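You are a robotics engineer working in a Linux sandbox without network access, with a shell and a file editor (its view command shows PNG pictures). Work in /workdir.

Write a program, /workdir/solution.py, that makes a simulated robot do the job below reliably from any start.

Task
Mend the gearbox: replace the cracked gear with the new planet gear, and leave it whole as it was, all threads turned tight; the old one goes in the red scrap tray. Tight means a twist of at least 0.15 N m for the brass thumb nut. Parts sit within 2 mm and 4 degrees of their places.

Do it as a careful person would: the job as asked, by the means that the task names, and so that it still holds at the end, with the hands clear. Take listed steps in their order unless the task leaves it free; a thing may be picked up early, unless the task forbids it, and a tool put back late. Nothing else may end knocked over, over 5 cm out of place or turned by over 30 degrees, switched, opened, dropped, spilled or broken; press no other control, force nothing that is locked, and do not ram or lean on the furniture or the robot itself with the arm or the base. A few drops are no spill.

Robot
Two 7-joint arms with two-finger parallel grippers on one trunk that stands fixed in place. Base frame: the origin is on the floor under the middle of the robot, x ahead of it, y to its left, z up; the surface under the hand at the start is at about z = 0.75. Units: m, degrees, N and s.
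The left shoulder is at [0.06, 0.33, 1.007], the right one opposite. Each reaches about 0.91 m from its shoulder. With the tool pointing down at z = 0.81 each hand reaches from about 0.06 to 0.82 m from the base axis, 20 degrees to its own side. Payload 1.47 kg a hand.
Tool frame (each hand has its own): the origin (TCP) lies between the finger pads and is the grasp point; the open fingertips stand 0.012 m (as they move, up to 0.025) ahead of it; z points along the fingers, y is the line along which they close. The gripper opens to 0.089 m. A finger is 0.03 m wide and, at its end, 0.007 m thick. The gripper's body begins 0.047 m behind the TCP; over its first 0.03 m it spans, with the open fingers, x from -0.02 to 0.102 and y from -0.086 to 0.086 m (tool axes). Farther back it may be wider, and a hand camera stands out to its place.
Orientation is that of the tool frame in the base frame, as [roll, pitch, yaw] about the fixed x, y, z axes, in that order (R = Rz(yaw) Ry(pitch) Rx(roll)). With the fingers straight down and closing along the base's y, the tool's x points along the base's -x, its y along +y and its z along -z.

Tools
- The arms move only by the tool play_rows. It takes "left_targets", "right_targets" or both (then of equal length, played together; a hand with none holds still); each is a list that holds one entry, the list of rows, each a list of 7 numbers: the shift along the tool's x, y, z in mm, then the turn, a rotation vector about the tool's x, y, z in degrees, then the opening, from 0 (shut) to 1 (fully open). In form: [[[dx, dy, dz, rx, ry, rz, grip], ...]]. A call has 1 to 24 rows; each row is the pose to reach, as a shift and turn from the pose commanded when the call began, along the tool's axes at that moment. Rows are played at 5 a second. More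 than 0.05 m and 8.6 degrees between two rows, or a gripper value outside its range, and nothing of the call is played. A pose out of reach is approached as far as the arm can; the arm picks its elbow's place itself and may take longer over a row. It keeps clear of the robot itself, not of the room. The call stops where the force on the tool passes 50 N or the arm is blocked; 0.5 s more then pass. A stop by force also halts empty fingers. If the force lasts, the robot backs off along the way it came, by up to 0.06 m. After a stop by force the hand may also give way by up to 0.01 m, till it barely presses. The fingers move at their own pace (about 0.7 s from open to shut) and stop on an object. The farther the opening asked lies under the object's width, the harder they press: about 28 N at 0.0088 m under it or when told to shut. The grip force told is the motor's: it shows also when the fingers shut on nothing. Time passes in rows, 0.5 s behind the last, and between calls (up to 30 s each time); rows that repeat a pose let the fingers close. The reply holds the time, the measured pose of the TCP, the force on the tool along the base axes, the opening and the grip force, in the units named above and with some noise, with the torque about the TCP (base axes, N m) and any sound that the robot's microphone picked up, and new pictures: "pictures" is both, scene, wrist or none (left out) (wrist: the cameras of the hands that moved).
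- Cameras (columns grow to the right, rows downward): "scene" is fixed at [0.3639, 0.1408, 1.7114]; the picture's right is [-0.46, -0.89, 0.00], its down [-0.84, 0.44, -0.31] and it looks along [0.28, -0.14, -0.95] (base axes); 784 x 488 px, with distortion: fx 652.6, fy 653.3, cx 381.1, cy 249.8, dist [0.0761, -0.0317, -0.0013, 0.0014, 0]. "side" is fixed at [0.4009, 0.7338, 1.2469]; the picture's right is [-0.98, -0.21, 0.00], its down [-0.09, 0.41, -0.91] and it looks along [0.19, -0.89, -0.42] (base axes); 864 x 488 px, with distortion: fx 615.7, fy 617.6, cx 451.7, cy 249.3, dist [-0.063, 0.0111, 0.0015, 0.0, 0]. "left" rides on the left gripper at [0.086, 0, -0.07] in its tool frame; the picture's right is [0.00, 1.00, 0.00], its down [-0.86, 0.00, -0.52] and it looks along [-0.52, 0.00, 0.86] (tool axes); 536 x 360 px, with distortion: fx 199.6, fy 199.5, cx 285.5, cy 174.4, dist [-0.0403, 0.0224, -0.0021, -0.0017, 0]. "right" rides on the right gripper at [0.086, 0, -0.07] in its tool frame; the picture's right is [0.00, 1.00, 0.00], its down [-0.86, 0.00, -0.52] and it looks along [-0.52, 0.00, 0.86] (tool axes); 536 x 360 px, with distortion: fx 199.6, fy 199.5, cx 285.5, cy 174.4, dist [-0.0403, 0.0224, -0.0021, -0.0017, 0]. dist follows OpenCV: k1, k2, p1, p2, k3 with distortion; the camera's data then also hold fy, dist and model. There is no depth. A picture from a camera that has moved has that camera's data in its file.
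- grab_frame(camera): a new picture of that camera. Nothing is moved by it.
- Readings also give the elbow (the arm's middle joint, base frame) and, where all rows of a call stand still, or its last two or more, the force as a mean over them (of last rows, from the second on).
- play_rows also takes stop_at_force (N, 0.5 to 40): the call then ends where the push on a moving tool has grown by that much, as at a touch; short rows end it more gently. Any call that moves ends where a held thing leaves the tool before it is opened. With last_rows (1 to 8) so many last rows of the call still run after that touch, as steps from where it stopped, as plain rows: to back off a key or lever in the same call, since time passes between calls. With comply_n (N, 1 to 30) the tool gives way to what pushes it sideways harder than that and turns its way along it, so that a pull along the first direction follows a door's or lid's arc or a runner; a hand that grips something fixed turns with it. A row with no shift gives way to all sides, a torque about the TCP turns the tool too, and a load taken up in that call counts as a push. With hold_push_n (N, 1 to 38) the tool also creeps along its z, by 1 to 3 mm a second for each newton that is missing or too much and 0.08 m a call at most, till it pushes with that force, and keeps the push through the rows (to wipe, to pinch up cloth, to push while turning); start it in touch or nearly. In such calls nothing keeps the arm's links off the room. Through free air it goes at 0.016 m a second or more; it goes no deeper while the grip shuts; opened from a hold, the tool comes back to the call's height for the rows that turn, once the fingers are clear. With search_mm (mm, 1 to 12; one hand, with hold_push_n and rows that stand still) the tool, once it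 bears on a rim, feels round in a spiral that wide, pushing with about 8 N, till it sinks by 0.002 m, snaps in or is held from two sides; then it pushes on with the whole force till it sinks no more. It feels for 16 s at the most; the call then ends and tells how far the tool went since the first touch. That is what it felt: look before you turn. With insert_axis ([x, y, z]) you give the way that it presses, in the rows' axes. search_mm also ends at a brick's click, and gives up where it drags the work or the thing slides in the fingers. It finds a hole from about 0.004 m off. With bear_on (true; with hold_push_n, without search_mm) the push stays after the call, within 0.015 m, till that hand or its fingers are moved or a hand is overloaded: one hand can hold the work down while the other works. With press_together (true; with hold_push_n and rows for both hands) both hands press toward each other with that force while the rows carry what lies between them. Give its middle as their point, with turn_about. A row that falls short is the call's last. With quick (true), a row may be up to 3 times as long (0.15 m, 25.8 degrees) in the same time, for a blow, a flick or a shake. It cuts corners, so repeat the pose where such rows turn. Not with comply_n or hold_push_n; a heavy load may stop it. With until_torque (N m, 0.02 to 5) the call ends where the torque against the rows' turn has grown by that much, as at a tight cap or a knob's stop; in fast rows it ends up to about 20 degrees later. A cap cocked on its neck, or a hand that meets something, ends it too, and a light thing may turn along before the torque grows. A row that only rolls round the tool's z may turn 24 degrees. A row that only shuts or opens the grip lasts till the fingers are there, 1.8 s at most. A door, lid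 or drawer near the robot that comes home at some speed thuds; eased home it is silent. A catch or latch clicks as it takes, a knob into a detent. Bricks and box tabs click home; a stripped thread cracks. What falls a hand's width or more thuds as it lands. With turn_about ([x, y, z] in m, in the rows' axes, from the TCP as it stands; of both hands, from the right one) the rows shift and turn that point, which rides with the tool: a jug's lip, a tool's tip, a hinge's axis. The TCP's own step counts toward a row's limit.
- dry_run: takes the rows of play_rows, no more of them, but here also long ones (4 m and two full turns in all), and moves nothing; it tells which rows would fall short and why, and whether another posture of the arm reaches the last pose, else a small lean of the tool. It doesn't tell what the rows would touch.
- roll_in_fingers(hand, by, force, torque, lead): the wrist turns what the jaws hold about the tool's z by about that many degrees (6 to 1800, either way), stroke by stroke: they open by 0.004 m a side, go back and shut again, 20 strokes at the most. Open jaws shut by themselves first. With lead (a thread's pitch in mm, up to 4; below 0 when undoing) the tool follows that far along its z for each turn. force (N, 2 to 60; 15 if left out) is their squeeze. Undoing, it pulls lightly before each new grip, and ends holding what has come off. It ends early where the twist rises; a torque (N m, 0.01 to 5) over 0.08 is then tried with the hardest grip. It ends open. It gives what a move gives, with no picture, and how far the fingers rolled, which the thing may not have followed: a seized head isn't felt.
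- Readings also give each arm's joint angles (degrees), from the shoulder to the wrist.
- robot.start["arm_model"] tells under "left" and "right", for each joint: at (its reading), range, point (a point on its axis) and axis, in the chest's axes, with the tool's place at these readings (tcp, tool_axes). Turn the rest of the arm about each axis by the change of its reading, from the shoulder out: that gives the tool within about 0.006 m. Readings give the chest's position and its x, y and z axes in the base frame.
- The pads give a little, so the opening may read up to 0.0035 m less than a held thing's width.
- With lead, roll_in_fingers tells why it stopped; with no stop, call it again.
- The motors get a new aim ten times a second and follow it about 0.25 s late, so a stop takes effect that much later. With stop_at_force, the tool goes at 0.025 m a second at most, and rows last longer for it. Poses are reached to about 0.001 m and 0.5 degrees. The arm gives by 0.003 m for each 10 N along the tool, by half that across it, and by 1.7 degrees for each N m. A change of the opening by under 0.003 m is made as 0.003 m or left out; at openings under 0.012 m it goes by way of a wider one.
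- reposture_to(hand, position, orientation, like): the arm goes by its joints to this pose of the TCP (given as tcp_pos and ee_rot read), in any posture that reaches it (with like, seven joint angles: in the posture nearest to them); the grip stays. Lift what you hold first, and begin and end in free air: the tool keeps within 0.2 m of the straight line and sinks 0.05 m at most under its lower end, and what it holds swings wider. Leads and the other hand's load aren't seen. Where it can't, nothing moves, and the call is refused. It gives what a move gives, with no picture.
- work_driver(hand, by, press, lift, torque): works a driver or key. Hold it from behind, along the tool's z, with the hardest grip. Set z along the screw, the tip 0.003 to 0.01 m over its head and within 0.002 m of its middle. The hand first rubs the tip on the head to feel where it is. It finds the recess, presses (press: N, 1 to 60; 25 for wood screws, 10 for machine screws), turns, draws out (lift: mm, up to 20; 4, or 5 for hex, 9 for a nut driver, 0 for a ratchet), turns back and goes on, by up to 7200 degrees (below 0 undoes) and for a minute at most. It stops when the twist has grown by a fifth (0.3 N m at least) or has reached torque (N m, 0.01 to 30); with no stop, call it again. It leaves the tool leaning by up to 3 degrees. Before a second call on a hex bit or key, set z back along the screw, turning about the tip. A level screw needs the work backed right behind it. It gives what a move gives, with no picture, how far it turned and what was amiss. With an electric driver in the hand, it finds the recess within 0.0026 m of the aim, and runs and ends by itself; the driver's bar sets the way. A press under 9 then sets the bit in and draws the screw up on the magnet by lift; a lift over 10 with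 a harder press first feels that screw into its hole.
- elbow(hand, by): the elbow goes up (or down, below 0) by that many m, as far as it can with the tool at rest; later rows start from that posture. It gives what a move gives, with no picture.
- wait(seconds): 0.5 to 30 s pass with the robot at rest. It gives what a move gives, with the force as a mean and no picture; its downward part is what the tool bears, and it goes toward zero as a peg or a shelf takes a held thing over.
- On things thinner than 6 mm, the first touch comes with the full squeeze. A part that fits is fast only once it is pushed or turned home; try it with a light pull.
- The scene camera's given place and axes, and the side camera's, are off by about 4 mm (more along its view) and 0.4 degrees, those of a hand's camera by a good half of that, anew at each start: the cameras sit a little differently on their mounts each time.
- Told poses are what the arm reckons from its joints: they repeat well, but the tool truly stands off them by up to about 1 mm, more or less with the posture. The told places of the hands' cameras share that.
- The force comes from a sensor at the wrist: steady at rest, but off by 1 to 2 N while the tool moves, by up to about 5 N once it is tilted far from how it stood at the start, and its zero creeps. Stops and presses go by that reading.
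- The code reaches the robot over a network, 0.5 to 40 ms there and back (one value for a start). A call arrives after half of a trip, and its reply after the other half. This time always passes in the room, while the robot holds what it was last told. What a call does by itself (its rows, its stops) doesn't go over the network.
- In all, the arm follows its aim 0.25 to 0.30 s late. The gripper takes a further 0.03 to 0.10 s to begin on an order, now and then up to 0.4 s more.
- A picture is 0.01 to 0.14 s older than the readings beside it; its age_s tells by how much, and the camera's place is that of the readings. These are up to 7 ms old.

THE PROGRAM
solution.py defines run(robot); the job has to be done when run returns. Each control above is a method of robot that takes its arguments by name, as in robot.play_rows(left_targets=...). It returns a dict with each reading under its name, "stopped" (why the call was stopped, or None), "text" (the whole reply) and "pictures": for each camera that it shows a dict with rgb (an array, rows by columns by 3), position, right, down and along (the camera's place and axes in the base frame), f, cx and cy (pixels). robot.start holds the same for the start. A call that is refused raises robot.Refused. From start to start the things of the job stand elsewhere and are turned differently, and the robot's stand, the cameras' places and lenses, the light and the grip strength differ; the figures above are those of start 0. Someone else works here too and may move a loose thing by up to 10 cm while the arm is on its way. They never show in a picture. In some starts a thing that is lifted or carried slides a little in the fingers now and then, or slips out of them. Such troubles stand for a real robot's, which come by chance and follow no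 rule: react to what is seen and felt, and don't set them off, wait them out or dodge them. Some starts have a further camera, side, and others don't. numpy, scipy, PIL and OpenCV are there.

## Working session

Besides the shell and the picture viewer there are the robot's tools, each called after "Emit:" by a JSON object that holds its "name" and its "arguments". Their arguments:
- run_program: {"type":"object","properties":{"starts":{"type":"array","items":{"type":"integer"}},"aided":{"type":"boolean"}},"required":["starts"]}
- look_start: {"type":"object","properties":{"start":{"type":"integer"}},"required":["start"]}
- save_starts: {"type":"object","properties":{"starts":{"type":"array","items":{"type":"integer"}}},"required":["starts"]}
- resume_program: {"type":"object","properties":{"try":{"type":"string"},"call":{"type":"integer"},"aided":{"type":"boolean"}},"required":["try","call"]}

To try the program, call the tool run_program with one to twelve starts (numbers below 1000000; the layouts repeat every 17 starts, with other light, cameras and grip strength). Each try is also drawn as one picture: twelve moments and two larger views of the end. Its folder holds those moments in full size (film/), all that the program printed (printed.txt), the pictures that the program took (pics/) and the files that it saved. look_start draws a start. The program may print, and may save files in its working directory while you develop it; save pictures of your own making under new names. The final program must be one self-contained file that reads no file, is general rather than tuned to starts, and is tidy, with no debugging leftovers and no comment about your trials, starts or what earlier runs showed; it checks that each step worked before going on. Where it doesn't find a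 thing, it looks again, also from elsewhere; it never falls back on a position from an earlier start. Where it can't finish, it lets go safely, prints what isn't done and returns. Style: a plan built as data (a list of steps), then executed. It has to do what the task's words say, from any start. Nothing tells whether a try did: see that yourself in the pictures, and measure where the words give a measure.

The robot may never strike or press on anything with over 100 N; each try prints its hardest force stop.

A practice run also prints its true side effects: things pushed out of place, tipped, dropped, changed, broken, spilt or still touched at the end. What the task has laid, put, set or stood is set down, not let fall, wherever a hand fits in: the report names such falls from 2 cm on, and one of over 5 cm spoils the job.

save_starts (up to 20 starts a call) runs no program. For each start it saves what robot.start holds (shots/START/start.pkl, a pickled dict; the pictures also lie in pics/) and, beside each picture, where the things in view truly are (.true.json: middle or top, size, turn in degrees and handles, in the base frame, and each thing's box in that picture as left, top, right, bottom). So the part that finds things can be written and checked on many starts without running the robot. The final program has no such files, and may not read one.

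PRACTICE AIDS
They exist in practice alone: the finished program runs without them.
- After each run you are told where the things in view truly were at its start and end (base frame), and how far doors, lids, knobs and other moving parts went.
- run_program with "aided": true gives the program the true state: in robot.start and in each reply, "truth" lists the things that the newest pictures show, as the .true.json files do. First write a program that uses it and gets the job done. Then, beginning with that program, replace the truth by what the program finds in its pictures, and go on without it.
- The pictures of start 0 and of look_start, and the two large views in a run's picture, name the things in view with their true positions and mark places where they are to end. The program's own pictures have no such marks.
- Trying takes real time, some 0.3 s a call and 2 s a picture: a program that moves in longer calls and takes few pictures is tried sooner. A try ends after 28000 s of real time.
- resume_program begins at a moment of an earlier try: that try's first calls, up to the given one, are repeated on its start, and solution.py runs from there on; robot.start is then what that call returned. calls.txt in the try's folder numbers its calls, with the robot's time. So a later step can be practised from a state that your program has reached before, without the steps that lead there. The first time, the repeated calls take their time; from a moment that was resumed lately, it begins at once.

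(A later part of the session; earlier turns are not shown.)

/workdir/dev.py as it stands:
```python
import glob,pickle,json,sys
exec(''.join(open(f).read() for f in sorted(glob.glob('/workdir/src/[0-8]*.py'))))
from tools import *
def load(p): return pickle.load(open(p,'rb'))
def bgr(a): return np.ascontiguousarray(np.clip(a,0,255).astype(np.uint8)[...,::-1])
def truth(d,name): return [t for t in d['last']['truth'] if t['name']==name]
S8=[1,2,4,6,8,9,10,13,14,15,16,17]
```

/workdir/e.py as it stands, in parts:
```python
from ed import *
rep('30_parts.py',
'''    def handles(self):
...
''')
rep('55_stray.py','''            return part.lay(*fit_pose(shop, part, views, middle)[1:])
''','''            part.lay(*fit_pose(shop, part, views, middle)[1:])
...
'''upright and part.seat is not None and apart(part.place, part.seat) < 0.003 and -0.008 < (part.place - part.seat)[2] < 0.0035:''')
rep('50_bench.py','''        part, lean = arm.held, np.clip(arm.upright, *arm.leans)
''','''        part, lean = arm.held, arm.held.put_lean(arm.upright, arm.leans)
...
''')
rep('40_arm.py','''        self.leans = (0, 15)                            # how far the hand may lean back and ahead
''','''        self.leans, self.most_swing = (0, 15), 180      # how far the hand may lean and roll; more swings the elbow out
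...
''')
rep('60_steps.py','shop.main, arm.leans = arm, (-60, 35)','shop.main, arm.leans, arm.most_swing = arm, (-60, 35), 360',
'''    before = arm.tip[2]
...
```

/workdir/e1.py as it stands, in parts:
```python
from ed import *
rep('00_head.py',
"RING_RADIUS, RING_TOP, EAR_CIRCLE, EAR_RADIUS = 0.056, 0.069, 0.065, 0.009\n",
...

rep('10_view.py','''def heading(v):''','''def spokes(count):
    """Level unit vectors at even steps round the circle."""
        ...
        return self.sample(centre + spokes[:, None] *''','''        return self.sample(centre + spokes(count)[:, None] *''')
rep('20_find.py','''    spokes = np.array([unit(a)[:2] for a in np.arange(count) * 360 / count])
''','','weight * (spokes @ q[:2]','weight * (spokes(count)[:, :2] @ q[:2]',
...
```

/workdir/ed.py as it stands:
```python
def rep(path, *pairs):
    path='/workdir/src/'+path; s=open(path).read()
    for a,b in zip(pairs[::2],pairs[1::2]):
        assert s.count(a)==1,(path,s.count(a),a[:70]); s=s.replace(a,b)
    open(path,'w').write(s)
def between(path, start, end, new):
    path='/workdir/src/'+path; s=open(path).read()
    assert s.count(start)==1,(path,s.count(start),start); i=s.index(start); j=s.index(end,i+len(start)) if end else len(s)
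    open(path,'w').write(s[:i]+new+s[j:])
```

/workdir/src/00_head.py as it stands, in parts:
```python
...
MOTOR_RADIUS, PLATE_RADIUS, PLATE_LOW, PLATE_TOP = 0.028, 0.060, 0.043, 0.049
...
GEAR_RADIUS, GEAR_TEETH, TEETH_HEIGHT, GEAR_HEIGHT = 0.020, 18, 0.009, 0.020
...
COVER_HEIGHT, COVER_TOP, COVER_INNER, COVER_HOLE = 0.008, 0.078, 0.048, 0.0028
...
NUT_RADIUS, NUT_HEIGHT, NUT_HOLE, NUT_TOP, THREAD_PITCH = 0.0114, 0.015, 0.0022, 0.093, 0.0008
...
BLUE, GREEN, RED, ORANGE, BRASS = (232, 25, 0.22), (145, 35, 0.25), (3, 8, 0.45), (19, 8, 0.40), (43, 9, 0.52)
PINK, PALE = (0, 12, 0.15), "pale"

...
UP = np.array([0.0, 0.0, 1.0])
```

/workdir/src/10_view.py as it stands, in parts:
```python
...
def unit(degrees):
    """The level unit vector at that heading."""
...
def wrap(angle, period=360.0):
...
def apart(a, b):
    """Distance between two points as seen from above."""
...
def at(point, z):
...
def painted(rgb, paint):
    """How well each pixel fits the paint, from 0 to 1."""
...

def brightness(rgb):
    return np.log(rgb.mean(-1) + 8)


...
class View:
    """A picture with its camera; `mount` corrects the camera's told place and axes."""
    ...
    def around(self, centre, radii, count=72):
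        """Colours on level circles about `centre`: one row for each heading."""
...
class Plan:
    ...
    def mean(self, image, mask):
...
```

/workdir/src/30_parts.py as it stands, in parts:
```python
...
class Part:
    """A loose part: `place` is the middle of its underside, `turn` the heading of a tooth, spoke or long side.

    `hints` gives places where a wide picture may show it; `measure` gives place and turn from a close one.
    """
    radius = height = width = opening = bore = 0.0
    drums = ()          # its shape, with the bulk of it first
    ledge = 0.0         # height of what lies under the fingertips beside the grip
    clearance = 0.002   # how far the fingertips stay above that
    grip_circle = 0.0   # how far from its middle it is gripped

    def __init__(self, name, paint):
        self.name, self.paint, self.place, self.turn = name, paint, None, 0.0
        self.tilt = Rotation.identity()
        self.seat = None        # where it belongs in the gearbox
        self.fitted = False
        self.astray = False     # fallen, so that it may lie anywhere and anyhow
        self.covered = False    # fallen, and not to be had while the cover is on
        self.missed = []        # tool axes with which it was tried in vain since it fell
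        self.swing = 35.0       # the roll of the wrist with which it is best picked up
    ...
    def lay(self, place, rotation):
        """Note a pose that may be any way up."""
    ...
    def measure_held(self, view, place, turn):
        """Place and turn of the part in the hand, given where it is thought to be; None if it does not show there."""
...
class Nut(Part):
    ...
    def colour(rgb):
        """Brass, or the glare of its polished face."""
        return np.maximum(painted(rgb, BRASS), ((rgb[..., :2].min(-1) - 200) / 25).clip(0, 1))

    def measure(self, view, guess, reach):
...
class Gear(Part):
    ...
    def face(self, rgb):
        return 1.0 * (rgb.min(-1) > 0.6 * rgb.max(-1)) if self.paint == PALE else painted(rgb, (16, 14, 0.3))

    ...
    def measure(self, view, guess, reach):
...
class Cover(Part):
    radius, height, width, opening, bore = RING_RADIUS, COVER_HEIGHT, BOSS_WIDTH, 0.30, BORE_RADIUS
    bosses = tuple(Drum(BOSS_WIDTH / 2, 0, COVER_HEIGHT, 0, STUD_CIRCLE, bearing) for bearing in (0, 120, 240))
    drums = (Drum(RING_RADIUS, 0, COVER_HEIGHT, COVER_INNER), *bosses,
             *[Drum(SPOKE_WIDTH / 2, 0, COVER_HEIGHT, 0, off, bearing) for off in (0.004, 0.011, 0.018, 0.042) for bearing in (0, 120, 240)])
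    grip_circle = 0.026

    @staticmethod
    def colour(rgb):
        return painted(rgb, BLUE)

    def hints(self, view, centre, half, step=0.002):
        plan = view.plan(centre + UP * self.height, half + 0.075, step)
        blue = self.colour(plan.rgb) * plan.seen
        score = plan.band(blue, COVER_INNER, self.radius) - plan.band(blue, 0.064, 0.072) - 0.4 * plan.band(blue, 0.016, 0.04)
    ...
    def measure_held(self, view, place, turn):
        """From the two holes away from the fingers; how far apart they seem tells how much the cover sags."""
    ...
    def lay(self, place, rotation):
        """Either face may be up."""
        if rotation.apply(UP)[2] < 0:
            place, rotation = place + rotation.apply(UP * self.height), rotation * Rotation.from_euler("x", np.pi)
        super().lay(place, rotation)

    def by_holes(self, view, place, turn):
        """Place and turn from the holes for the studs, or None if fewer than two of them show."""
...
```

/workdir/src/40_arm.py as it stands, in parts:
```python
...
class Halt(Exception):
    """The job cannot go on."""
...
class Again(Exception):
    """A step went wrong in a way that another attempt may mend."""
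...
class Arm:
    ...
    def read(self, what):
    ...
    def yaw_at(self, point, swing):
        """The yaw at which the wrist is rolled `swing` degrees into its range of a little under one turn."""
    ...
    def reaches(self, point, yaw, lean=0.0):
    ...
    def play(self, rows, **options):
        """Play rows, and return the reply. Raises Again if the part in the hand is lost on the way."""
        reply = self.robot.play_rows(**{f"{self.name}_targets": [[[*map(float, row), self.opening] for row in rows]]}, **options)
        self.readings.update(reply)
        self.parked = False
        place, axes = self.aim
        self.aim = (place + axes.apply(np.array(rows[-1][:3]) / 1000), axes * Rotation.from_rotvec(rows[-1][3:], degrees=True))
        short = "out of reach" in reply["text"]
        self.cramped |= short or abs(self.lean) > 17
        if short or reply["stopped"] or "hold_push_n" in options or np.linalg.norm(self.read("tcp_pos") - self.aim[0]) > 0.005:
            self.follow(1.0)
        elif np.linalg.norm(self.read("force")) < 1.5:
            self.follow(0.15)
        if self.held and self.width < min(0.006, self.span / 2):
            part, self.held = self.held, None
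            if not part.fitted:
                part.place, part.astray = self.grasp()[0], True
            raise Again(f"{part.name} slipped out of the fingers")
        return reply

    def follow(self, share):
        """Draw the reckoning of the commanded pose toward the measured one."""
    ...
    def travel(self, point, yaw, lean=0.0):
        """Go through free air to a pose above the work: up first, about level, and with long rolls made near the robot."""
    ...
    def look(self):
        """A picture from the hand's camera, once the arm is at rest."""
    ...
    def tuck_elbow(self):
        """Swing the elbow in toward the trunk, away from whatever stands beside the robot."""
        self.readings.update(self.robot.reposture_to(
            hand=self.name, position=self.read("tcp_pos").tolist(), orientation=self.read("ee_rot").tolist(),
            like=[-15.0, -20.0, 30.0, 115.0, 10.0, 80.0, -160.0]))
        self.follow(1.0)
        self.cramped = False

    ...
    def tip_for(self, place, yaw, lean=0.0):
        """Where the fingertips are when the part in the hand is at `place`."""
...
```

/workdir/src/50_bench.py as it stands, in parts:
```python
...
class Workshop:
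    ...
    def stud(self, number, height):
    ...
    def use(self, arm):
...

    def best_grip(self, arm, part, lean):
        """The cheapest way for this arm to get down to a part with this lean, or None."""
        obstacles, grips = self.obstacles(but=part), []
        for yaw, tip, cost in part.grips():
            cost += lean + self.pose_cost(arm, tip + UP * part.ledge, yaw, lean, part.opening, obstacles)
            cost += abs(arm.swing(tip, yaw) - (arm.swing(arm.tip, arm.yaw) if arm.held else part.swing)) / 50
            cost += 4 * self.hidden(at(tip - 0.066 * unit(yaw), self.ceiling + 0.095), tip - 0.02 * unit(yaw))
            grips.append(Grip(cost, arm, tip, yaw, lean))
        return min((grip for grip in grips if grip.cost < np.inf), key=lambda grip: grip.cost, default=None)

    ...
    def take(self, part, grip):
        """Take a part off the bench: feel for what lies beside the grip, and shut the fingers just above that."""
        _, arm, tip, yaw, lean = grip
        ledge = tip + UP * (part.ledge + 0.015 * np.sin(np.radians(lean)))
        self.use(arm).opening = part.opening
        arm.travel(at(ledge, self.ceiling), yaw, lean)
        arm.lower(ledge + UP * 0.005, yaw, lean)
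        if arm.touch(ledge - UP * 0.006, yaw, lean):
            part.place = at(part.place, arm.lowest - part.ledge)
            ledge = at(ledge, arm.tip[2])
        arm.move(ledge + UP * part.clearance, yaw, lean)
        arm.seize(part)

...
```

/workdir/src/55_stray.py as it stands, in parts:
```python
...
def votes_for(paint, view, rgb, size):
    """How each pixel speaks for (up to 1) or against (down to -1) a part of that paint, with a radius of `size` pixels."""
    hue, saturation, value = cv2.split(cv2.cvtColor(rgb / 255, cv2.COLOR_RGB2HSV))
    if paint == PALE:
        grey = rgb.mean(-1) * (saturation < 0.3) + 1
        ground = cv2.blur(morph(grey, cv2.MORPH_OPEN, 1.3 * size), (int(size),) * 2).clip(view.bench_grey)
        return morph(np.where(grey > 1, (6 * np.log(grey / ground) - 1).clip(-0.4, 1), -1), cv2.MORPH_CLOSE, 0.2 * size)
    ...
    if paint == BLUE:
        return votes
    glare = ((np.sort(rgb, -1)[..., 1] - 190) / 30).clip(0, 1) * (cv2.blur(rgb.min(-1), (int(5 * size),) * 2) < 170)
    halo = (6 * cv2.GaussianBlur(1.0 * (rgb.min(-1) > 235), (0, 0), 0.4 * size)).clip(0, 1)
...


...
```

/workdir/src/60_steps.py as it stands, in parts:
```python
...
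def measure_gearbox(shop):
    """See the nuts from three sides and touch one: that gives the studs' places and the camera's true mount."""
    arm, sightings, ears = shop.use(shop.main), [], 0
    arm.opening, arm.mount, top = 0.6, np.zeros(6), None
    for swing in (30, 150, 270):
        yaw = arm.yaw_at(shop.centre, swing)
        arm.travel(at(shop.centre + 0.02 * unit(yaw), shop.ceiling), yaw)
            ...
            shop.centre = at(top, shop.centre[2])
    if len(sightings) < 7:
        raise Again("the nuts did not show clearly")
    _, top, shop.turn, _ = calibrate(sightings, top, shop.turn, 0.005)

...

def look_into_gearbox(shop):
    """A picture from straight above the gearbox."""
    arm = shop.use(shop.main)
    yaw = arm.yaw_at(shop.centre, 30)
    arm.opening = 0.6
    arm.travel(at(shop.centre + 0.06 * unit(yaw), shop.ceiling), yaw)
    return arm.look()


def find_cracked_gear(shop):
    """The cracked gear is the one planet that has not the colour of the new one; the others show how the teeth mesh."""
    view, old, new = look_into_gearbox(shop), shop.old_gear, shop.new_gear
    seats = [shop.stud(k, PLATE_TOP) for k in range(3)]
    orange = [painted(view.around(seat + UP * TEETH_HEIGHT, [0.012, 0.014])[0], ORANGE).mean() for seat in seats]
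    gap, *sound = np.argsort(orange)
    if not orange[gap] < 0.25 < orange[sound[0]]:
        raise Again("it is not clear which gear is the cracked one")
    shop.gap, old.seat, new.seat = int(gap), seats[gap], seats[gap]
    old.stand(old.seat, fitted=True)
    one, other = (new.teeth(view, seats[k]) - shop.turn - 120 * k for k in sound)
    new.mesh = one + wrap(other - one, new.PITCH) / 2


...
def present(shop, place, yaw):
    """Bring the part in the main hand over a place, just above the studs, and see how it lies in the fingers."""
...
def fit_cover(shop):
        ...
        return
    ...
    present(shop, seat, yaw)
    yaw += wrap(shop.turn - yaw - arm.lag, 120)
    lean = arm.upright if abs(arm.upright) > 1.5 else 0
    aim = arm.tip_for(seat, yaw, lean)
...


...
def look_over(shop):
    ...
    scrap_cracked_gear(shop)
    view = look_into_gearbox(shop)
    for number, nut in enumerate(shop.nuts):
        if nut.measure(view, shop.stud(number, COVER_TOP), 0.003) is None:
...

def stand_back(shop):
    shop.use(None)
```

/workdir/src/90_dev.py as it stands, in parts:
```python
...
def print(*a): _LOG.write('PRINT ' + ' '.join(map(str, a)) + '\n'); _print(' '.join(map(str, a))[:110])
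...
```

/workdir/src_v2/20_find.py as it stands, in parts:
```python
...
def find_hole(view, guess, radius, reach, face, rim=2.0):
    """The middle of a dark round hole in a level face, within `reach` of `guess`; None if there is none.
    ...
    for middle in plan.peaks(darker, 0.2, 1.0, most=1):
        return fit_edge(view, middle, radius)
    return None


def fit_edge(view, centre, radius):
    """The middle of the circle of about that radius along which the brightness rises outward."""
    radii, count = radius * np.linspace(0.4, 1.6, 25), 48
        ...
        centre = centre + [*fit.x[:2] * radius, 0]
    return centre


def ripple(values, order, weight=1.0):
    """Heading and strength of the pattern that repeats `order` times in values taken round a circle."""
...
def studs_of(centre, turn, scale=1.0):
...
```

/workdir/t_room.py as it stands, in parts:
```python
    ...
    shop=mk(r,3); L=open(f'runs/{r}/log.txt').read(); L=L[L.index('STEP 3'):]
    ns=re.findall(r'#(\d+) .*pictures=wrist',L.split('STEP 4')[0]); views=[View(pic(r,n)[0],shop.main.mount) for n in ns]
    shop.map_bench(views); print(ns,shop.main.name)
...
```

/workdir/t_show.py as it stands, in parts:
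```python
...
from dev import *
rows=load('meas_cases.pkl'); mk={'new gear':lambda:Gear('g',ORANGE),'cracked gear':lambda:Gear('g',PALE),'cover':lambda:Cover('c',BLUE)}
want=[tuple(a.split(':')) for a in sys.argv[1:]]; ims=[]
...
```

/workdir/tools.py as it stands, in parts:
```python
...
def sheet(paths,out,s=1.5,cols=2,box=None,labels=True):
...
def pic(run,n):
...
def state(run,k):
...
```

```bash
cd /workdir && export OMP_NUM_THREADS=1 && python3 - <<'E'
from ed import *
rep('10_view.py','''def brightness(rgb):''','''def glaring(rgb):
    """How far each pixel is bleached by a lamp's reflection, from 0 to 1."""
    return ((np.median(rgb, -1) - 190) / 30).clip(0, 1)


def brightness(rgb):''')
rep('55_stray.py','glare = ((np.sort(rgb, -1)[..., 1] - 190) / 30).clip(0, 1) * (','glare = glaring(rgb) * (')
rep('30_parts.py','((rgb[..., :2].min(-1) - 200) / 25).clip(0, 1))','glaring(rgb))',
'''        return 1.0 * (rgb.min(-1) > 0.6 * rgb.max(-1)) if self.paint == PALE else painted(rgb, (16, 14, 0.3))''',
'''        if self.paint == PALE:
            return 1.0 * (rgb.min(-1) > 0.6 * rgb.max(-1))
        return np.maximum(painted(rgb, WARM), glaring(rgb))''',
'''    grip_circle = 0.0   # how far from its middle it is gripped
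''','''    grip_circle = 0.0   # how far from its middle it is gripped
    slack = 0.12        # more opening for the hand whose camera's mount has not been measured
''','''    grip_circle = 0.026
''','''    grip_circle, slack = 0.026, 0.0
''','''        super().lay(place, rotation)

    def by_holes''','''        before = self.turn
        super().lay(place, rotation)
        self.turn = before + wrap(self.turn - before, 120)

    def by_holes''','"""Either face may be up."""','"""It looks the same with either face up, and after each third of a turn."""')
rep('00_head.py','PINK, PALE = (0, 12, 0.15), "pale"','PINK, WARM, PALE = (0, 12, 0.15), (30, 30, 0.12), "pale"')
rep('50_bench.py','''yaw, lean, part.opening, obstacles)
            cost += abs''','''yaw, lean, self.opening(arm, part), obstacles)
            cost += abs''','''    def best_grip(self, arm''','''    def opening(self, arm, part):
        return part.opening + part.slack * (arm is not self.main)

    def best_grip(self, arm''','''        self.use(arm).opening = part.opening
''','''        self.use(arm).opening = self.opening(arm, part)
''')
rep('40_arm.py','self.cramped |= short or abs(self.lean) > 17','self.cramped |= short or abs(self.lean) > 17 or abs(self.read("joint angles")[0]) > 58')
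between('40_arm.py','        self.readings.update(self.robot.reposture_to(','        self.follow(1.0)\n        self.cramped = False','''        with suppress(self.robot.Refused):
            self.readings.update(self.robot.reposture_to(
                hand=self.name, position=self.read("tcp_pos").tolist(), orientation=self.read("ee_rot").tolist(),
                like=[-15.0, -20.0, 30.0, 115.0, 10.0, 80.0, -160.0]))
''')
rep('60_steps.py','''    for swing in (30, 150, 270):
        yaw = arm.yaw_at(shop.centre, swing)''','''    for swing in (30, 150, 270, 330, 210, 90):
        yaw = arm.yaw_at(shop.centre, swing)''','''    if len(sightings) < 7:
        raise Again''','''        if len(sightings) >= 7:
            break
    else:
        raise Again''','See the nuts from three sides and touch one','See the nuts from several sides and touch one',
'''    yaw += wrap(shop.turn - yaw - arm.lag, 120)
    lean =''','''    yaw += wrap(shop.turn - yaw - arm.lag, 120)
    lean =''')
E
python3 t_meas.py | grep -v "FAR 01[278]"; cat > /tmp/a.py <<'E'
import sys,re; sys.path.insert(0,'/workdir')
from dev import *
import os
seen=set()
for d in sorted(glob.glob('runs/0[12]*_start*'),reverse=True):
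    if int(d[5:8])<12 or d[9:] in seen or not os.path.exists(d+'/state8.txt'): continue
    L=open(d+'/log.txt').read(); m=re.search(r'look_into_gearbox\(\) = pic(\d+)',L)
    if not m: continue
    seen.add(d[9:]); st=state(d[5:],8); P,l=pic(d[5:],int(m[1])); v=View(P,st[1]['mount'])
    seats=studs_of(st[0]['centre']+UP*(PLATE_TOP+TEETH_HEIGHT),st[0]['turn'])
    R=[v.around(s,[0.012,0.014])[0] for s in seats]
    print(d[9:],np.round([painted(r,ORANGE).mean() for r in R],2),np.round([np.median((r[...,0]-r[...,2])/(r[...,0]+25)) for r in R],2))
E
python3 /tmp/a.py
```

```text
FAR 014_start10 302 first nut 0.018 135.9 False 90
FAR 019_start16 1146 second nut 0.007 3.3 True 0
FAR 020_start18 367 second nut 0.007 3.5 True 1
FAR 020_start24 296 new gear 0.018 5.2 True 0
FAR 020_start28 472 third nut 0.007 3.6 True 1
('cracked gear', 0.018) 37 [1.  1.8 9.6]
('cracked gear', 0.012) 3 [3.4 5.3 5.8]
('new gear', 0.018) 76 [0.8 2.1 8. ]
('new gear', 0.007) 50 [1.  1.7 2.4]
('cover', 0.018) 69 [1.  1.7 2. ]
('nut', 0.018) 159 [  0.9   1.9 135.9]
('nut', 0.007) 147 [1.  2.2 6.4]
('nut', 0.003) 89 [0.7 1.5 2.3]
start29 [0.96 0.   1.  ] [0.64 0.08 0.66]
start28 [0.93 0.   1.  ] [ 0.58 -0.01  0.64]
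start27 [0.67 0.   1.  ] [ 0.58 -0.02  0.65]
start26 [0.75 0.   0.97] [ 0.5  -0.07  0.61]
start25 [0.97 0.   1.  ] [0.61 0.06 0.64]
start24 [0.95 0.   1.  ] [0.61 0.07 0.65]
start23 [0.93 0.   1.  ] [ 0.54 -0.03  0.63]
start22 [0.33 0.   0.65] [ 0.48 -0.07  0.59]
start21 [0.92 0.   1.  ] [0.64 0.08 0.66]
start20 [0.94 0.   1.  ] [0.59 0.04 0.63]
start19 [0.94 0.   1.  ] [0.6  0.03 0.64]
start18 [0.96 0.   1.  ] [0.62 0.06 0.65]
start8 [0.96 0.   1.  ] [0.62 0.06 0.64]
start5 [0.93 0.   1.  ] [0.61 0.01 0.64]
start3 [0.9 0.  1. ] [ 0.52 -0.05  0.63]
start16 [0.94 0.   1.  ] [0.63 0.08 0.64]
start14 [0.92 0.   1.  ] [0.64 0.06 0.65]
start11 [0.94 0.   1.  ] [0.62 0.06 0.64]
start1 [0.96 0.   1.  ] [0.58 0.02 0.64]
start0 [0.92 0.   1.  ] [0.61 0.03 0.65]
start7 [0.96 0.   1.  ] [0.64 0.08 0.66]
start6 [0.94 0.   1.  ] [0.58 0.02 0.64]
start15 [0.92 0.   1.  ] [0.59 0.02 0.65]
start13 [0.95 0.   1.  ] [0.61 0.06 0.65]
start12 [0.95 0.   1.  ] [0.62 0.06 0.65]
start10 [0.97 0.   1.  ] [0.64 0.08 0.65]
start9 [0.93 0.   1.  ] [0.56 0.   0.62]
start4 [0.92 0.   0.98] [0.65 0.09 0.67]
start2 [0.94 0.   1.  ] [0.59 0.01 0.65]
```

```bash
cd /workdir && export OMP_NUM_THREADS=1 && python3 t_show.py 014_start10:302 020_start25:513 && python3 - <<'E'
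import cv2
from tools import *
P,l=pic('014_start10',302)
sheet([cv2.imread('v/a.png')[:,:562],P['rgb'][...,::-1].copy()],'v/a.png',s=1,cols=2)
E
```

```text
(no output)
```

View /workdir/v/a.png

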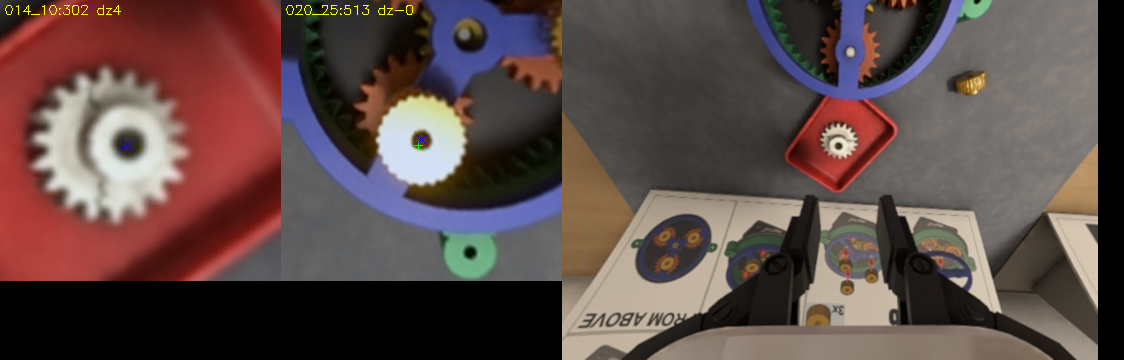

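```bash
cd /workdir && export OMP_NUM_THREADS=1 && python3 - <<'E'
from ed import *
rep('20_find.py','''        return fit_edge(view, middle, radius)
    return None
''','''        middle, size = fit_edge(view, middle, radius)
        if 0.65 < size < 1.35:
            return middle
    return None
''','''"""The middle of the circle of about that radius along which the brightness rises outward."""''','''"""The circle of about that radius along which the brightness rises outward: its middle, and its size in radii."""''',
'''    return centre


def ripple''','''    return centre, fit.x[2]


def ripple''')
between('60_steps.py','def look_into_gearbox(shop):','    shop.gap, old.seat','''def look_into_gearbox(shop):
    """Pictures from straight above the gearbox, with the hand turned another way for each."""
    arm = shop.use(shop.main)
    for swing in (30, 150, 270):
        yaw, arm.opening = arm.yaw_at(shop.centre, swing), 0.6
        arm.travel(at(shop.centre + 0.06 * unit(yaw), shop.ceiling), yaw)
        yield arm.look()


def find_cracked_gear(shop):
    """The cracked gear is the one planet that has not the colour of the new one; the others show how the teeth mesh."""
    old, new, seats = shop.old_gear, shop.new_gear, [shop.stud(k, PLATE_TOP) for k in range(3)]
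    for view in look_into_gearbox(shop):
        faces = np.array([view.around(seat + UP * TEETH_HEIGHT, [0.012, 0.014])[0] for seat in seats])
        warmth = np.median((faces[..., 0] - faces[..., 2]) / (faces[..., 0] + 25), axis=(1, 2))
        gap, *sound = np.argsort(warmth)
        if warmth[sound[0]] > max(0.2, 2 * warmth[gap]):
            break
    else:
        raise Again("it is not clear which gear is the cracked one")
''')
between('60_steps.py','    view = look_into_gearbox(shop)\n    for number','\n\ndef stand_back','''    unseen = shop.nuts
    for view in look_into_gearbox(shop):
        unseen = [nut for nut in unseen if nut.measure(view, at(nut.seat, shop.centre[2] + COVER_TOP), 0.004) is None]
        if not unseen:
            return
    raise Halt(f"{unseen[0].name} does not show in its place")
''')
rep('60_steps.py','''    yaw += wrap(shop.turn - yaw - arm.lag, 120)
    lean =''','''    yaw = shop.turn - arm.lag
    if not arm.reaches(arm.tip_for(seat, yaw), yaw):
        yaw = arm.yaw + wrap(yaw - arm.yaw, 120)
    lean =''')
E
sed -n '/^def fit_cover/,/^def start_nut/p' src/60_steps.py | head -20
sed -i 's/^E={}/E={}; _fe=fit_edge; SZ={}\ndef fit_edge(*a):\n    r=_fe(*a); SZ.setdefault((kind,reach),[]).append(r[1]); return r/' t_meas.py; echo 'for k,e in SZ.items(): print("size",k,np.percentile(e,[0,2,50,98,100]).round(2))' >> t_meas.py; python3 t_meas.py | grep -v "FAR 01[278]"
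```

```text
def fit_cover(shop):
    arm, cover, seat = shop.main, shop.cover, shop.cover.seat
    if cover.fitted:
        return
    yaw = handy_yaw(arm, seat, shop.turn + np.array([0, 120, 240]))
    cover.swing = arm.swing(seat, yaw)
    shop.fetch(cover)
    present(shop, seat, yaw)
    yaw = shop.turn - arm.lag
    if not arm.reaches(arm.tip_for(seat, yaw), yaw):
        yaw = arm.yaw + wrap(yaw - arm.yaw, 120)
    lean = arm.upright if abs(arm.upright) > 1.5 else 0
    aim = arm.tip_for(seat, yaw, lean)
    arm.move(at(aim, arm.tip[2] - 0.001), yaw, lean)
    arm.touch(aim - UP * 0.003, yaw, lean)
    if arm.tip[2] - aim[2] > 0.002:
        feel_for_hole(arm, 3)
        arm.touch(at(arm.tip, aim[2] - 0.003), yaw, lean)
    if arm.tip[2] - aim[2] > 0.002:
        raise Again("the cover does not go down on the studs")
FAR 019_start16 1146 second nut 0.007 3.3 True 0
FAR 020_start18 367 second nut 0.007 3.5 True 1
FAR 020_start24 296 new gear 0.018 5.2 True 0
FAR 020_start28 472 third nut 0.007 3.6 True 1
('cracked gear', 0.018) 37 [1.  1.8 9.6]
('cracked gear', 0.012) 3 [3.4 5.3 5.8]
('new gear', 0.018) 76 [0.8 2.1 8. ]
('new gear', 0.007) 50 [1.  1.7 2.4]
('cover', 0.018) 69 [1.  1.7 2. ]
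('nut', 0.018) 158 [0.9 1.8 4.9]
('nut', 0.007) 147 [1.  2.2 6.4]
('nut', 0.003) 89 [0.7 1.5 2.3]
```

```bash
cd /workdir && export OMP_NUM_THREADS=1 && python3 - <<'E'
from ed import *
rep('60_steps.py','''    present(shop, seat, yaw)
    yaw = shop.turn - arm.lag
    if not arm.reaches(arm.tip_for(seat, yaw), yaw):
        yaw = arm.yaw + wrap(yaw - arm.yaw, 120)
''','''    as_it_was = shop.turn - arm.lag
    if arm.reaches(arm.tip_for(seat, as_it_was), as_it_was):
        yaw = as_it_was
    present(shop, seat, yaw)
    yaw += wrap(shop.turn - yaw - arm.lag, 120)
''')
E
cat > /tmp/a.py <<'E'
import sys,re,os; sys.path.insert(0,'/workdir')
import dev
from dev import *
SZ={}; _fe=dev.fit_edge; kind=None
def fe(*a):
    r=_fe(*a); SZ.setdefault(kind,[]).append(r[1]); return r
dev.fit_edge=fe
rows=load('meas_cases.pkl'); mk={'new gear':lambda:Gear('g',ORANGE),'cracked gear':lambda:Gear('g',PALE),'cover':lambda:Cover('c',BLUE)}
for run,n,name,g,reach,tc,ty,tt,mount in rows:
    if apart(g,tc)<reach and tt<10 and run>'017':
        kind=(name if name in mk else 'nut',reach); part=mk.get(name,lambda:Nut('n',BRASS))(); P,l=pic(run,n); part.turn=ty+90; part.measure(View(P,mount),g,reach)
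for d in sorted(glob.glob('runs/0[12]*_start*')):
    if d[5:8] not in ('014','019','020'): continue
    L=open(d+'/log.txt').read(); st=state(d[5:],4); s=st[0]
    seg=L[L.index('STEP 2'):L.index('STEP 3')]
    for n in re.findall(r'#(\d+) .*pictures=wrist',seg):
        kind='calib'; P,l=pic(d[5:],int(n)); v=View(P)
        for p in studs_of(s['centre']+UP*NUT_TOP,s['turn']): find_hole(v,p,NUT_HOLE,0.007,Nut.colour,rim=3.0)
    for m in re.finditer(r'measure_held\(cover,pic(\d+),\[(.*?)\],(\S+?)\)',L):
        kind='coverheld'; P,l=pic(d[5:],int(m[1])); Cover('c',BLUE).measure_held(View(P,st[1]['mount']),np.array(m[2].split(),float)/1000,float(m[3]))
for k,e in SZ.items(): print("size",k,len(e),np.percentile(e,[0,2,50,98,100]).round(2))
E
python3 /tmp/a.py
```

```text
size ('cracked gear', 0.018) 27 [0.78 0.82 0.91 0.99 1.01]
size ('new gear', 0.018) 52 [0.86 0.88 0.93 0.98 0.98]
size ('new gear', 0.007) 33 [0.89 0.9  0.94 0.99 1.  ]
size ('cover', 0.018) 135 [0.83 0.85 0.94 1.01 1.04]
size ('nut', 0.018) 110 [0.93 0.94 1.06 1.16 1.16]
size ('nut', 0.007) 101 [0.95 0.99 1.1  1.18 1.18]
size ('nut', 0.003) 86 [1.   1.05 1.12 1.18 1.19]
size calib 288 [0.91 0.97 1.1  1.2  1.23]
size coverheld 74 [0.83 0.86 0.95 0.99 1.01]
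```

```bash
cd /workdir && export OMP_NUM_THREADS=1 && sed -i 's/if 0.65 < size < 1.35:/if 0.6 < size < 1.42:/' src/20_find.py && python3 t_meas.py nut | grep "FAR 014"; sed -n 668,700p runs/020_start24/log.txt | sed -E 's/truth sun.*(brass t \[[^]]*\] [^;]*;) (brass t \[[^]]*\] [^;]*;) (brass t \[[^]]*\] [^;]*;).*/\1\2\3/; s/ j\[[^]]*\]//; s/ the commanded.*//' | cut -c1-250
```

```text
FAR 014_start10 302 first nut 0.018 135.9 False 90
  measure_held(third nut,pic470,[621.1   3.7 854.6],45.5) = ([619.5   5.3 854.6],0) [0.0s]
  present(,[620.6   4.  835.2],305.8) = None [0.1s]
    #471 t811 play l n1 [-2.1, 0.3, 11.6, -0.0, 0.0, -0.0, 0.0] -> [622.4, 2.4, 872.0] [180.0, 0.1, 125.7] F[0.0, -1.0, 0.9] T-0.01 w22.7 
    #472 t814 play l n15 [0.1, -0.0, 13.2, -0.0, 0.0, -0.0, 0.0] -> [622.5, 2.6, 865.5] [180.0, 0.1, 125.7] F[-0.2, -0.9, 0.5] T0.01 w22.7 stop_at_force=2 || stopped in row 11 (left hand): the force on the tool changed by as much as was asked;
    #473 t814 play l n1 [-0.0, 0.0, -18.3, -0.0, -0.0, -0.0, 0.0] -> [623.3, 0.1, 891.6] [179.7, 0.8, 125.6] F[-0.1, -0.9, 3.1] T0.0 w22.3 
    #474 t815 play l n1 [2.8, 0.5, 7.7, 0.3, 0.8, -0.2, 0.0] -> [621.4, 4.5, 876.6] [-179.9, -0.7, 126.2] F[-0.7, -0.9, 0.1] T-0.01 w22.3 
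    #475 t815 grab  camera=left || taken
      brass t [666, 30, 837] -10/0;brass t [621, 56, 837] -21/0;brass t [621, 4, 852] -66/0;
  measure(third nut,pic475,[619.6   6.2 846.3],0.007) = ([619.6   5.9 846.3],0) [0.0s]
  measure_held(third nut,pic475,[619.6   6.2 846.3],0.5) = ([619.6   5.9 846.3],0) [0.0s]
  present(,[620.6   4.  835.2],305.8) = None [0.1s]
    #476 t816 play l n1 [-1.8, -0.3, 3.1, -0.1, -0.7, 0.4, 0.0] -> [622.1, 3.0, 872.9] [-179.9, -0.2, 125.7] F[0.0, -0.7, 0.1] T0.0 w22.3 
    #477 t818 play l n13 [-0.0, -0.0, 12.9, -0.0, -0.0, -0.0, 0.0] -> [621.8, 3.4, 867.4] [-179.9, -0.2, 125.7] F[-0.4, -0.6, 0.3] T0.03 w22.3 stop_at_force=2 || stopped in row 6 (left hand): the force on the tool changed by as much as was asked;
    #478 t819 play l n1 [0.1, -0.1, -18.3, -0.1, -0.0, 0.0, 0.0] -> [622.6, 2.8, 887.5] [-179.9, -0.2, 125.7] F[-0.1, -0.7, 0.3] T0.0 w22.3 
    #479 t821 play l n1 [-0.5, -0.0, 0.3, -0.0, -0.2, -0.1, 0.0] -> [622.3, 2.6, 885.3] [-179.9, -0.2, 125.7] F[-0.2, -0.8, 0.2] T0.0 w22.3 
    #480 t821 grab  camera=left || taken
      brass t [666, 30, 837] -10/0;brass t [621, 56, 837] -21/0;brass t [622, 2, 858] -66/1;
  measure(third nut,pic480,[620.6   3.8 853.1],0.007) = ([620.7   4.6 853.1],0) [0.0s]
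  measure_held(third nut,pic480,[620.6   3.8 853.1],-0.5) = ([620.7   4.6 853.1],0) [0.0s]
  present(,[620.6   4.  835.2],305.8) = None [0.1s]
    #481 t822 play l n1 [-0.6, -0.4, 10.3, -0.0, -0.0, -0.0, 0.0] -> [621.9, 1.7, 875.4] [-179.9, -0.2, 125.7] F[-0.2, -0.8, 0.2] T0.0 w22.3 
    #482 t824 play l n14 [0.0, 0.1, 13.0, -0.0, -0.0, -0.0, 0.0] -> [622.2, 2.0, 870.0] [-179.9, -0.3, 125.7] F[0.1, -1.1, 0.6] T0.0 w22.3 stop_at_force=2 || stopped in row 9 (left hand): the force on the tool changed by as much as was asked;
    #483 t825 play l n1 [0.1, -0.1, -18.3, -0.1, 0.0, 0.0, 0.0] -> [623.0, 0.3, 896.3] [179.3, 0.7, 125.7] F[-0.4, -1.1, 2.4] T0.0 w22.3 
    #484 t826 play l n1 [2.0, 0.3, 8.0, 0.7, 0.7, -0.1, 0.0] -> [620.9, 3.2, 880.3] [-179.3, -0.8, 125.7] F[-0.2, -0.8, 0.0] T0.0 w22.3 
    #485 t826 grab  camera=left || taken
      brass t [666, 30, 837] -10/0;brass t [621, 56, 837] -21/0;brass t [620, 3, 851] -66/1;
  measure(third nut,pic485,[618.8   5.3 845.5],0.007) = ([618.9   5.  845.5],0) [0.0s]
  measure_held(third nut,pic485,[618.8   5.3 845.5],0) = ([618.9   5.  845.5],0) [0.0s]
  present(,[620.6   4.  835.2],305.8) = None [0.1s]
    #486 t826 play l n1 [-1.3, 0.4, 2.3, -0.7, -0.8, -0.1, 0.0] -> [621.8, 2.7, 878.1] [179.9, 0.0, 125.8] F[0.0, -0.7, 0.0] T0.01 w22.3 
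    #487 t829 play l n14 [-0.1, -0.0, 13.0, 0.0, 0.0, -0.0, 0.0] -> [621.9, 2.9, 873.1] [179.9, -0.1, 125.8] F[-0.1, -1.1, 0.7] T0.01 w22.3 stop_at_force=2 || stopped in row 8 (left hand): the force on the tool changed by as much as was asked;
PRINT trying again: the third nut did not catch its thread
    #488 t830 play l n1 [0.0, 0.1, -17.1, 0.1, -0.0, -0.0, 0.0] -> [622.1, 3.6, 891.0] [179.9, -0.1, 125.8] F[0.0, -0.7, 0.0] T-0.01 w22.3 stop_at_force=15
```

```bash
cd /workdir && sed -n 560,580p runs/020_start28/log.txt | sed -E 's/truth sun.*(brass t \[[^]]*\] [^;]*;) (brass t \[[^]]*\] [^;]*;) (brass t \[[^]]*\] [^;]*;).*/\1\2\3/; s/ j\[[^]]*\]//; s/ the commanded.*//' | cut -c1-200; sed -n 598,612p runs/020_start28/log.txt | grep -v truth | sed -E 's/ j\[[^]]*\]//; s/ the commanded.*//' | cut -c1-200
```

```text
  take(,third nut,(1.78,left,[485.5   6.  751.3],260,0)) !! Again('the fingers did not get hold of the third nut')
PRINT trying again: the fingers did not get hold of the third nut
    #411 t689 play l n4 [0.2, -0.2, -110.2, 0.0, 0.2, 0.1, 0.4] -> [485.3, 5.9, 889.6] [179.8, -0.3, 79.8] F[-0.2, 0.1, 0.1] T-0.01 w35.9 stop_at_force=15
    #412 t690 play l n1 [-20.0, 0.3, -0.1, 0.0, -0.3, -0.2, 0.4] -> [482.6, -13.3, 889.2] [179.9, -0.4, 79.9] F[0.2, 0.1, 0.1] T-0.01 w35.9 
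    #413 t691 play l n2 [0.0, 0.0, 0.0, 0.0, 0.0, 0.0, 0.4] -> [481.3, -13.8, 889.3] [179.9, -0.3, 79.8] F[-0.1, 0.1, 0.0] T-0.01 w35.9 pictures=wrist
      brass t [616, 80, 837] -9/0;brass t [571, 106, 837] -39/0;brass t [522, 79, 759] -120/0;
  measure(third nut,pic413,[485.5   6.  751.3],0.018) = None [0.0s]
  look_closely(,third nut,[485.5   6.  751.3]) = (pic413,False) [0.1s]
  hints(third nut,pic413,[585.1  78.5 751.3],0.35) = ([523.1  78.5 751.3],[599.1  80.5 751.3],[ 727.1 -107.5  751.3],[681.1  64.5 751.3],[711.1 -91.5 751.3]) [0.0s]
    #414 t694 play l n9 [0.0, 0.0, -0.0, 0.0, 0.0, 213.3, 0.4] -> [481.6, -13.4, 889.5] [-179.7, 0.0, -133.5] F[0.0, 0.2, 0.1] T-0.01 w35.9 
    #415 t696 play l n7 [-109.3, 19.2, 0.2, 0.0, 0.1, 45.1, 0.4] -> [543.2, 79.4, 889.0] [-179.9, 0.3, -178.8] F[-0.1, 0.2, 0.2] T-0.01 w35.9 
    #416 t697 play l n2 [0.0, 0.0, 0.0, 0.0, 0.0, 0.0, 0.4] -> [543.1, 79.0, 889.2] [-179.9, 0.3, -178.7] F[-0.2, 0.2, 0.3] T-0.01 w35.9 pictures=wrist
      brass t [616, 80, 837] -9/0;brass t [571, 106, 837] -39/0;brass t [522, 79, 759] -120/0;
  measure(third nut,pic416,[523.1  78.5 751.3],0.018) = ([522.6  77.2 751.3],0) [0.0s]
  look_closely(,third nut,[523.1  78.5 751.3]) = (pic416,True) [0.3s]
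  locate(,third nut) = pic416 [0.5s]
PRINT trying again: the third nut is hard to get at
    #417 t698 play l n1 [-0.0, -0.1, -10.1, -0.0, -0.2, 0.1, 1.0] -> [542.3, 78.4, 899.7] [-179.9, 0.3, -178.8] F[-0.1, 0.0, 0.2] T-0.01 w88.7 
    #418 t700 play l n2 [55.4, -1.2, -0.2, -0.0, 0.3, -0.1, 1.0] -> [488.4, 75.3, 900.7] [-179.9, 0.0, -178.7] F[0.1, 0.1, 0.0] T-0.01 w88.7 
    #419 t702 play l n2 [0.0, 0.0, 0.0, 0.0, 0.0, 0.0, 1.0] -> [487.0, 76.0, 899.5] [-179.9, 0.0, -178.8] F[-0.1, 0.2, 0.2] T0.0 w88.7 pictures=wrist
      brass t [616, 80, 837] -9/0;brass t [571, 106, 837] -39/0;brass t [522, 79, 759] -120/0;
  fit_pose(,third nut,(pic419,pic422,pic425,pic429),[524.6  91.2 759.3]) = (0.935,[522.8  74.6 750.9],axis[0.01 0.16 0.99]) [2.2s]
  fit_pose(,third nut,(pic419,pic422,pic425,pic429),[522.2  75.6 758. ]) = (0.95,[522.7  74.4 751.4],axis[-0.04  0.19  0.98]) [2.2s]
  best_pinch(,third nut) = (32.34,left,[511.3  76.  756.2],361.7,15,0.03311) [1.6s]
    #430 t728 play l n1 [0.0, 0.2, -10.1, 0.0, 0.1, -0.0, 0.4] -> [521.9, 112.2, 909.4] [-180.0, -0.1, 91.4] F[0.0, 0.2, 0.2] T-0.01 w33.6 
    #431 t732 play l n19 [-21.0, -9.1, 0.2, 9.1, -3.5, 138.2, 0.4] -> [513.4, 90.7, 909.2] [179.9, 7.7, -47.6] F[-0.4, 0.5, -0.4] T0.0 w33.6 
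    #432 t736 play l n18 [-1.4, 24.4, 0.9, 25.8, -3.8, 128.6, 0.4] -> [494.4, 75.4, 909.1] [-179.9, 15.1, -178.6] F[-0.2, 0.4, 0.5] T-0.02 w33.6 
    #433 t740 play l n10 [23.2, 0.0, 86.5, -0.0, 0.0, -0.0, 0.4] -> [494.2, 74.9, 818.9] [-179.9, 15.0, -178.5] F[-0.3, 0.0, 0.7] T-0.01 w33.6 stop_at_force=6
    #434 t742 play l n4 [-0.0, 0.1, 32.0, -0.0, -0.0, -0.0, 0.4] -> [501.9, 75.7, 787.4] [-179.9, 15.0, -178.5] F[-0.5, 0.2, 0.7] T-0.01 w33.6 stop_at_force=4
    #435 t744 play l n8 [-0.1, 0.0, 7.9, -0.0, -0.0, -0.0, 0.4] -> [505.1, 75.8, 780.5] [-179.9, 15.0, -178.5] F[-0.5, 0.1, 0.8] T-0.01 w33.6 stop_at_force=3
    #436 t746 play l n1 [0.0, 0.0, 0.0, 0.0, 0.0, 0.0, 0.0] -> [505.1, 75.8, 780.4] [-179.9, 15.0, -178.0] F[-0.5, 0.0, 0.7] T0.0 w22.4 
    #437 t748 play l n9 [-0.2, -0.0, -40.0, -0.0, 0.0, 0.0, 0.0] -> [494.5, 75.7, 819.0] [-179.9, 15.0, -178.0] F[-0.4, 0.0, 0.4] T-0.01 w22.4 stop_at_force=12
  take_stray(,third nut,(32.34,left,[511.3  76.  756.2],361.7,15,0.03311)) = None [0.0s]
  free_spot(,third nut,[455.1  76.  751.3],) = [435.1  78.5 751.3] [0.0s]
    #438 t749 play l n3 [-21.0, 0.1, -79.3, -0.1, -0.0, -0.2, 0.0] -> [494.0, 76.2, 900.4] [-179.9, 15.0, -177.9] F[-0.3, 0.3, 0.2] T-0.02 w22.4 
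    #439 t750 play l n3 [73.1, 5.8, -19.9, 0.5, 1.9, 2.0, 0.0] -> [417.7, 78.7, 901.2] [-180.0, 13.2, 179.8] F[-0.2, -0.1, 0.3] T0.0 w22.4 
```

```bash
cd /workdir && sed -n 655,700p runs/020_start24/log.txt | grep '#' | sed -E 's/ play l//; s/ the commanded.*//; s/\|\| stopped in row ([0-9]+).*/row\1/' | cut -c1-200; grep -n "" runs/020_start24/calls.txt | sed -n 473,476p | cut -c1-300
```

```text
    #463 t798 n1 [19.2, -0.7, -0.0, 0.0, 0.1, 0.0, 0.4] -> [536.1, -40.7, 889.9] [179.9, 0.2, 80.1] F[-0.2, -0.6, 0.2] T-0.01 w35.6 j[46, 30, -10, 90, 6, 61, 115] 
    #464 t803 n11 [0.0, -0.1, 108.0, 0.0, 0.0, 0.0, 0.4] -> [536.3, -39.9, 781.6] [180.0, 0.2, 80.2] F[-0.2, -0.5, 0.2] T0.01 w35.6 j[45, 39, -8, 94, 7, 47, 113] stop_at_force=6
    #465 t805 n11 [-0.2, -0.1, 10.9, 0.0, 0.0, 0.0, 0.4] -> [536.3, -40.0, 776.8] [180.0, 0.2, 80.1] F[-0.1, -0.7, 0.9] T0.0 w35.6 j[45, 39, -8, 94, 7, 47, 113] stop_at_force=2.5 row7
    #466 t806 n1 [-1.1, -0.4, -3.5, 0.0, 0.2, 0.1, 0.4] -> [535.2, -40.6, 779.6] [179.6, -0.2, 80.2] F[-0.3, -0.5, 0.4] T0.0 w35.6 j[45, 39, -9, 95, 7, 47, 114] 
    #467 t807 n1 [0.0, 0.0, 0.0, 0.0, 0.0, 0.0, 0.0] -> [535.6, -40.9, 780.0] [179.7, -0.2, 80.2] F[-0.5, -0.8, 0.5] T0.0 w22.3 j[45, 39, -9, 94, 7, 47, 114] 
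    #468 t808 n4 [0.1, 0.3, -102.3, 0.1, 0.1, -0.1, 0.0] -> [535.8, -40.9, 881.8] [-179.8, -0.7, 80.2] F[-0.4, -0.4, -0.3] T0.0 w22.7 j[46, 31, -10, 89, 5, 61, 115] 
    #469 t810 n7 [58.8, 76.0, 0.1, 0.1, -0.3, -45.6, 0.0] -> [621.0, 3.9, 882.3] [180.0, 0.1, 125.7] F[-0.4, -0.8, -0.2] T0.0 w22.7 j[42, 41, -18, 74, 13, 67, 149] 
    #470 t810 grab  camera=left || taken
    #471 t811 n1 [-2.1, 0.3, 11.6, -0.0, 0.0, -0.0, 0.0] -> [622.4, 2.4, 872.0] [180.0, 0.1, 125.7] F[0.0, -1.0, 0.9] T-0.01 w22.7 j[42, 42, -18, 74, 13, 66, 149] 
    #472 t814 n15 [0.1, -0.0, 13.2, -0.0, 0.0, -0.0, 0.0] -> [622.5, 2.6, 865.5] [180.0, 0.1, 125.7] F[-0.2, -0.9, 0.5] T0.01 w22.7 j[42, 43, -18, 74, 13, 65, 149] stop_at_force=2 row11
    #473 t814 n1 [-0.0, 0.0, -18.3, -0.0, -0.0, -0.0, 0.0] -> [623.3, 0.1, 891.6] [179.7, 0.8, 125.6] F[-0.1, -0.9, 3.1] T0.0 w22.3 j[42, 41, -18, 73, 13, 67, 149] 
    #474 t815 n1 [2.8, 0.5, 7.7, 0.3, 0.8, -0.2, 0.0] -> [621.4, 4.5, 876.6] [-179.9, -0.7, 126.2] F[-0.7, -0.9, 0.1] T-0.01 w22.3 j[42, 42, -18, 73, 13, 67, 150] 
    #475 t815 grab  camera=left || taken
    #476 t816 n1 [-1.8, -0.3, 3.1, -0.1, -0.7, 0.4, 0.0] -> [622.1, 3.0, 872.9] [-179.9, -0.2, 125.7] F[0.0, -0.7, 0.1] T0.0 w22.3 j[42, 42, -18, 74, 13, 66, 149] 
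    #477 t818 n13 [-0.0, -0.0, 12.9, -0.0, -0.0, -0.0, 0.0] -> [621.8, 3.4, 867.4] [-179.9, -0.2, 125.7] F[-0.4, -0.6, 0.3] T0.03 w22.3 j[42, 43, -18, 74, 13, 66, 149] stop_at_force=2 row6
    #478 t819 n1 [0.1, -0.1, -18.3, -0.1, -0.0, 0.0, 0.0] -> [622.6, 2.8, 887.5] [-179.9, -0.2, 125.7] F[-0.1, -0.7, 0.3] T0.0 w22.3 j[42, 42, -18, 72, 13, 68, 149] 
    #479 t821 n1 [-0.5, -0.0, 0.3, -0.0, -0.2, -0.1, 0.0] -> [622.3, 2.6, 885.3] [-179.9, -0.2, 125.7] F[-0.2, -0.8, 0.2] T0.0 w22.3 j[42, 42, -18, 72, 13, 68, 149] 
    #480 t821 grab  camera=left || taken
    #481 t822 n1 [-0.6, -0.4, 10.3, -0.0, -0.0, -0.0, 0.0] -> [621.9, 1.7, 875.4] [-179.9, -0.2, 125.7] F[-0.2, -0.8, 0.2] T0.0 w22.3 j[42, 42, -18, 73, 13, 67, 149] 
    #482 t824 n14 [0.0, 0.1, 13.0, -0.0, -0.0, -0.0, 0.0] -> [622.2, 2.0, 870.0] [-179.9, -0.3, 125.7] F[0.1, -1.1, 0.6] T0.0 w22.3 j[42, 43, -18, 74, 13, 66, 149] stop_at_force=2 row9
    #483 t825 n1 [0.1, -0.1, -18.3, -0.1, 0.0, 0.0, 0.0] -> [623.0, 0.3, 896.3] [179.3, 0.7, 125.7] F[-0.4, -1.1, 2.4] T0.0 w22.3 j[43, 41, -18, 73, 12, 68, 150] 
    #484 t826 n1 [2.0, 0.3, 8.0, 0.7, 0.7, -0.1, 0.0] -> [620.9, 3.2, 880.3] [-179.3, -0.8, 125.7] F[-0.2, -0.8, 0.0] T0.0 w22.3 j[42, 42, -18, 72, 13, 68, 149] 
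    #485 t826 grab  camera=left || taken
    #486 t826 n1 [-1.3, 0.4, 2.3, -0.7, -0.8, -0.1, 0.0] -> [621.8, 2.7, 878.1] [179.9, 0.0, 125.8] F[0.0, -0.7, 0.0] T0.01 w22.3 j[42, 42, -18, 74, 13, 66, 149] 
    #487 t829 n14 [-0.1, -0.0, 13.0, 0.0, 0.0, -0.0, 0.0] -> [621.9, 2.9, 873.1] [179.9, -0.1, 125.8] F[-0.1, -1.1, 0.7] T0.01 w22.3 j[42, 42, -18, 74, 13, 66, 149] stop_at_force=2 row8
    #488 t830 n1 [0.0, 0.1, -17.1, 0.1, -0.0, -0.0, 0.0] -> [622.1, 3.6, 891.0] [179.9, -0.1, 125.8] F[0.0, -0.7, 0.0] T-0.01 w22.3 j[42, 41, -18, 73, 13, 68, 149] stop_at_force=15
473:473 814.5 s play_rows
474:474 815.3 s play_rows
475:475 815.3 s grab_frame
476:476 816.1 s play_rows
```

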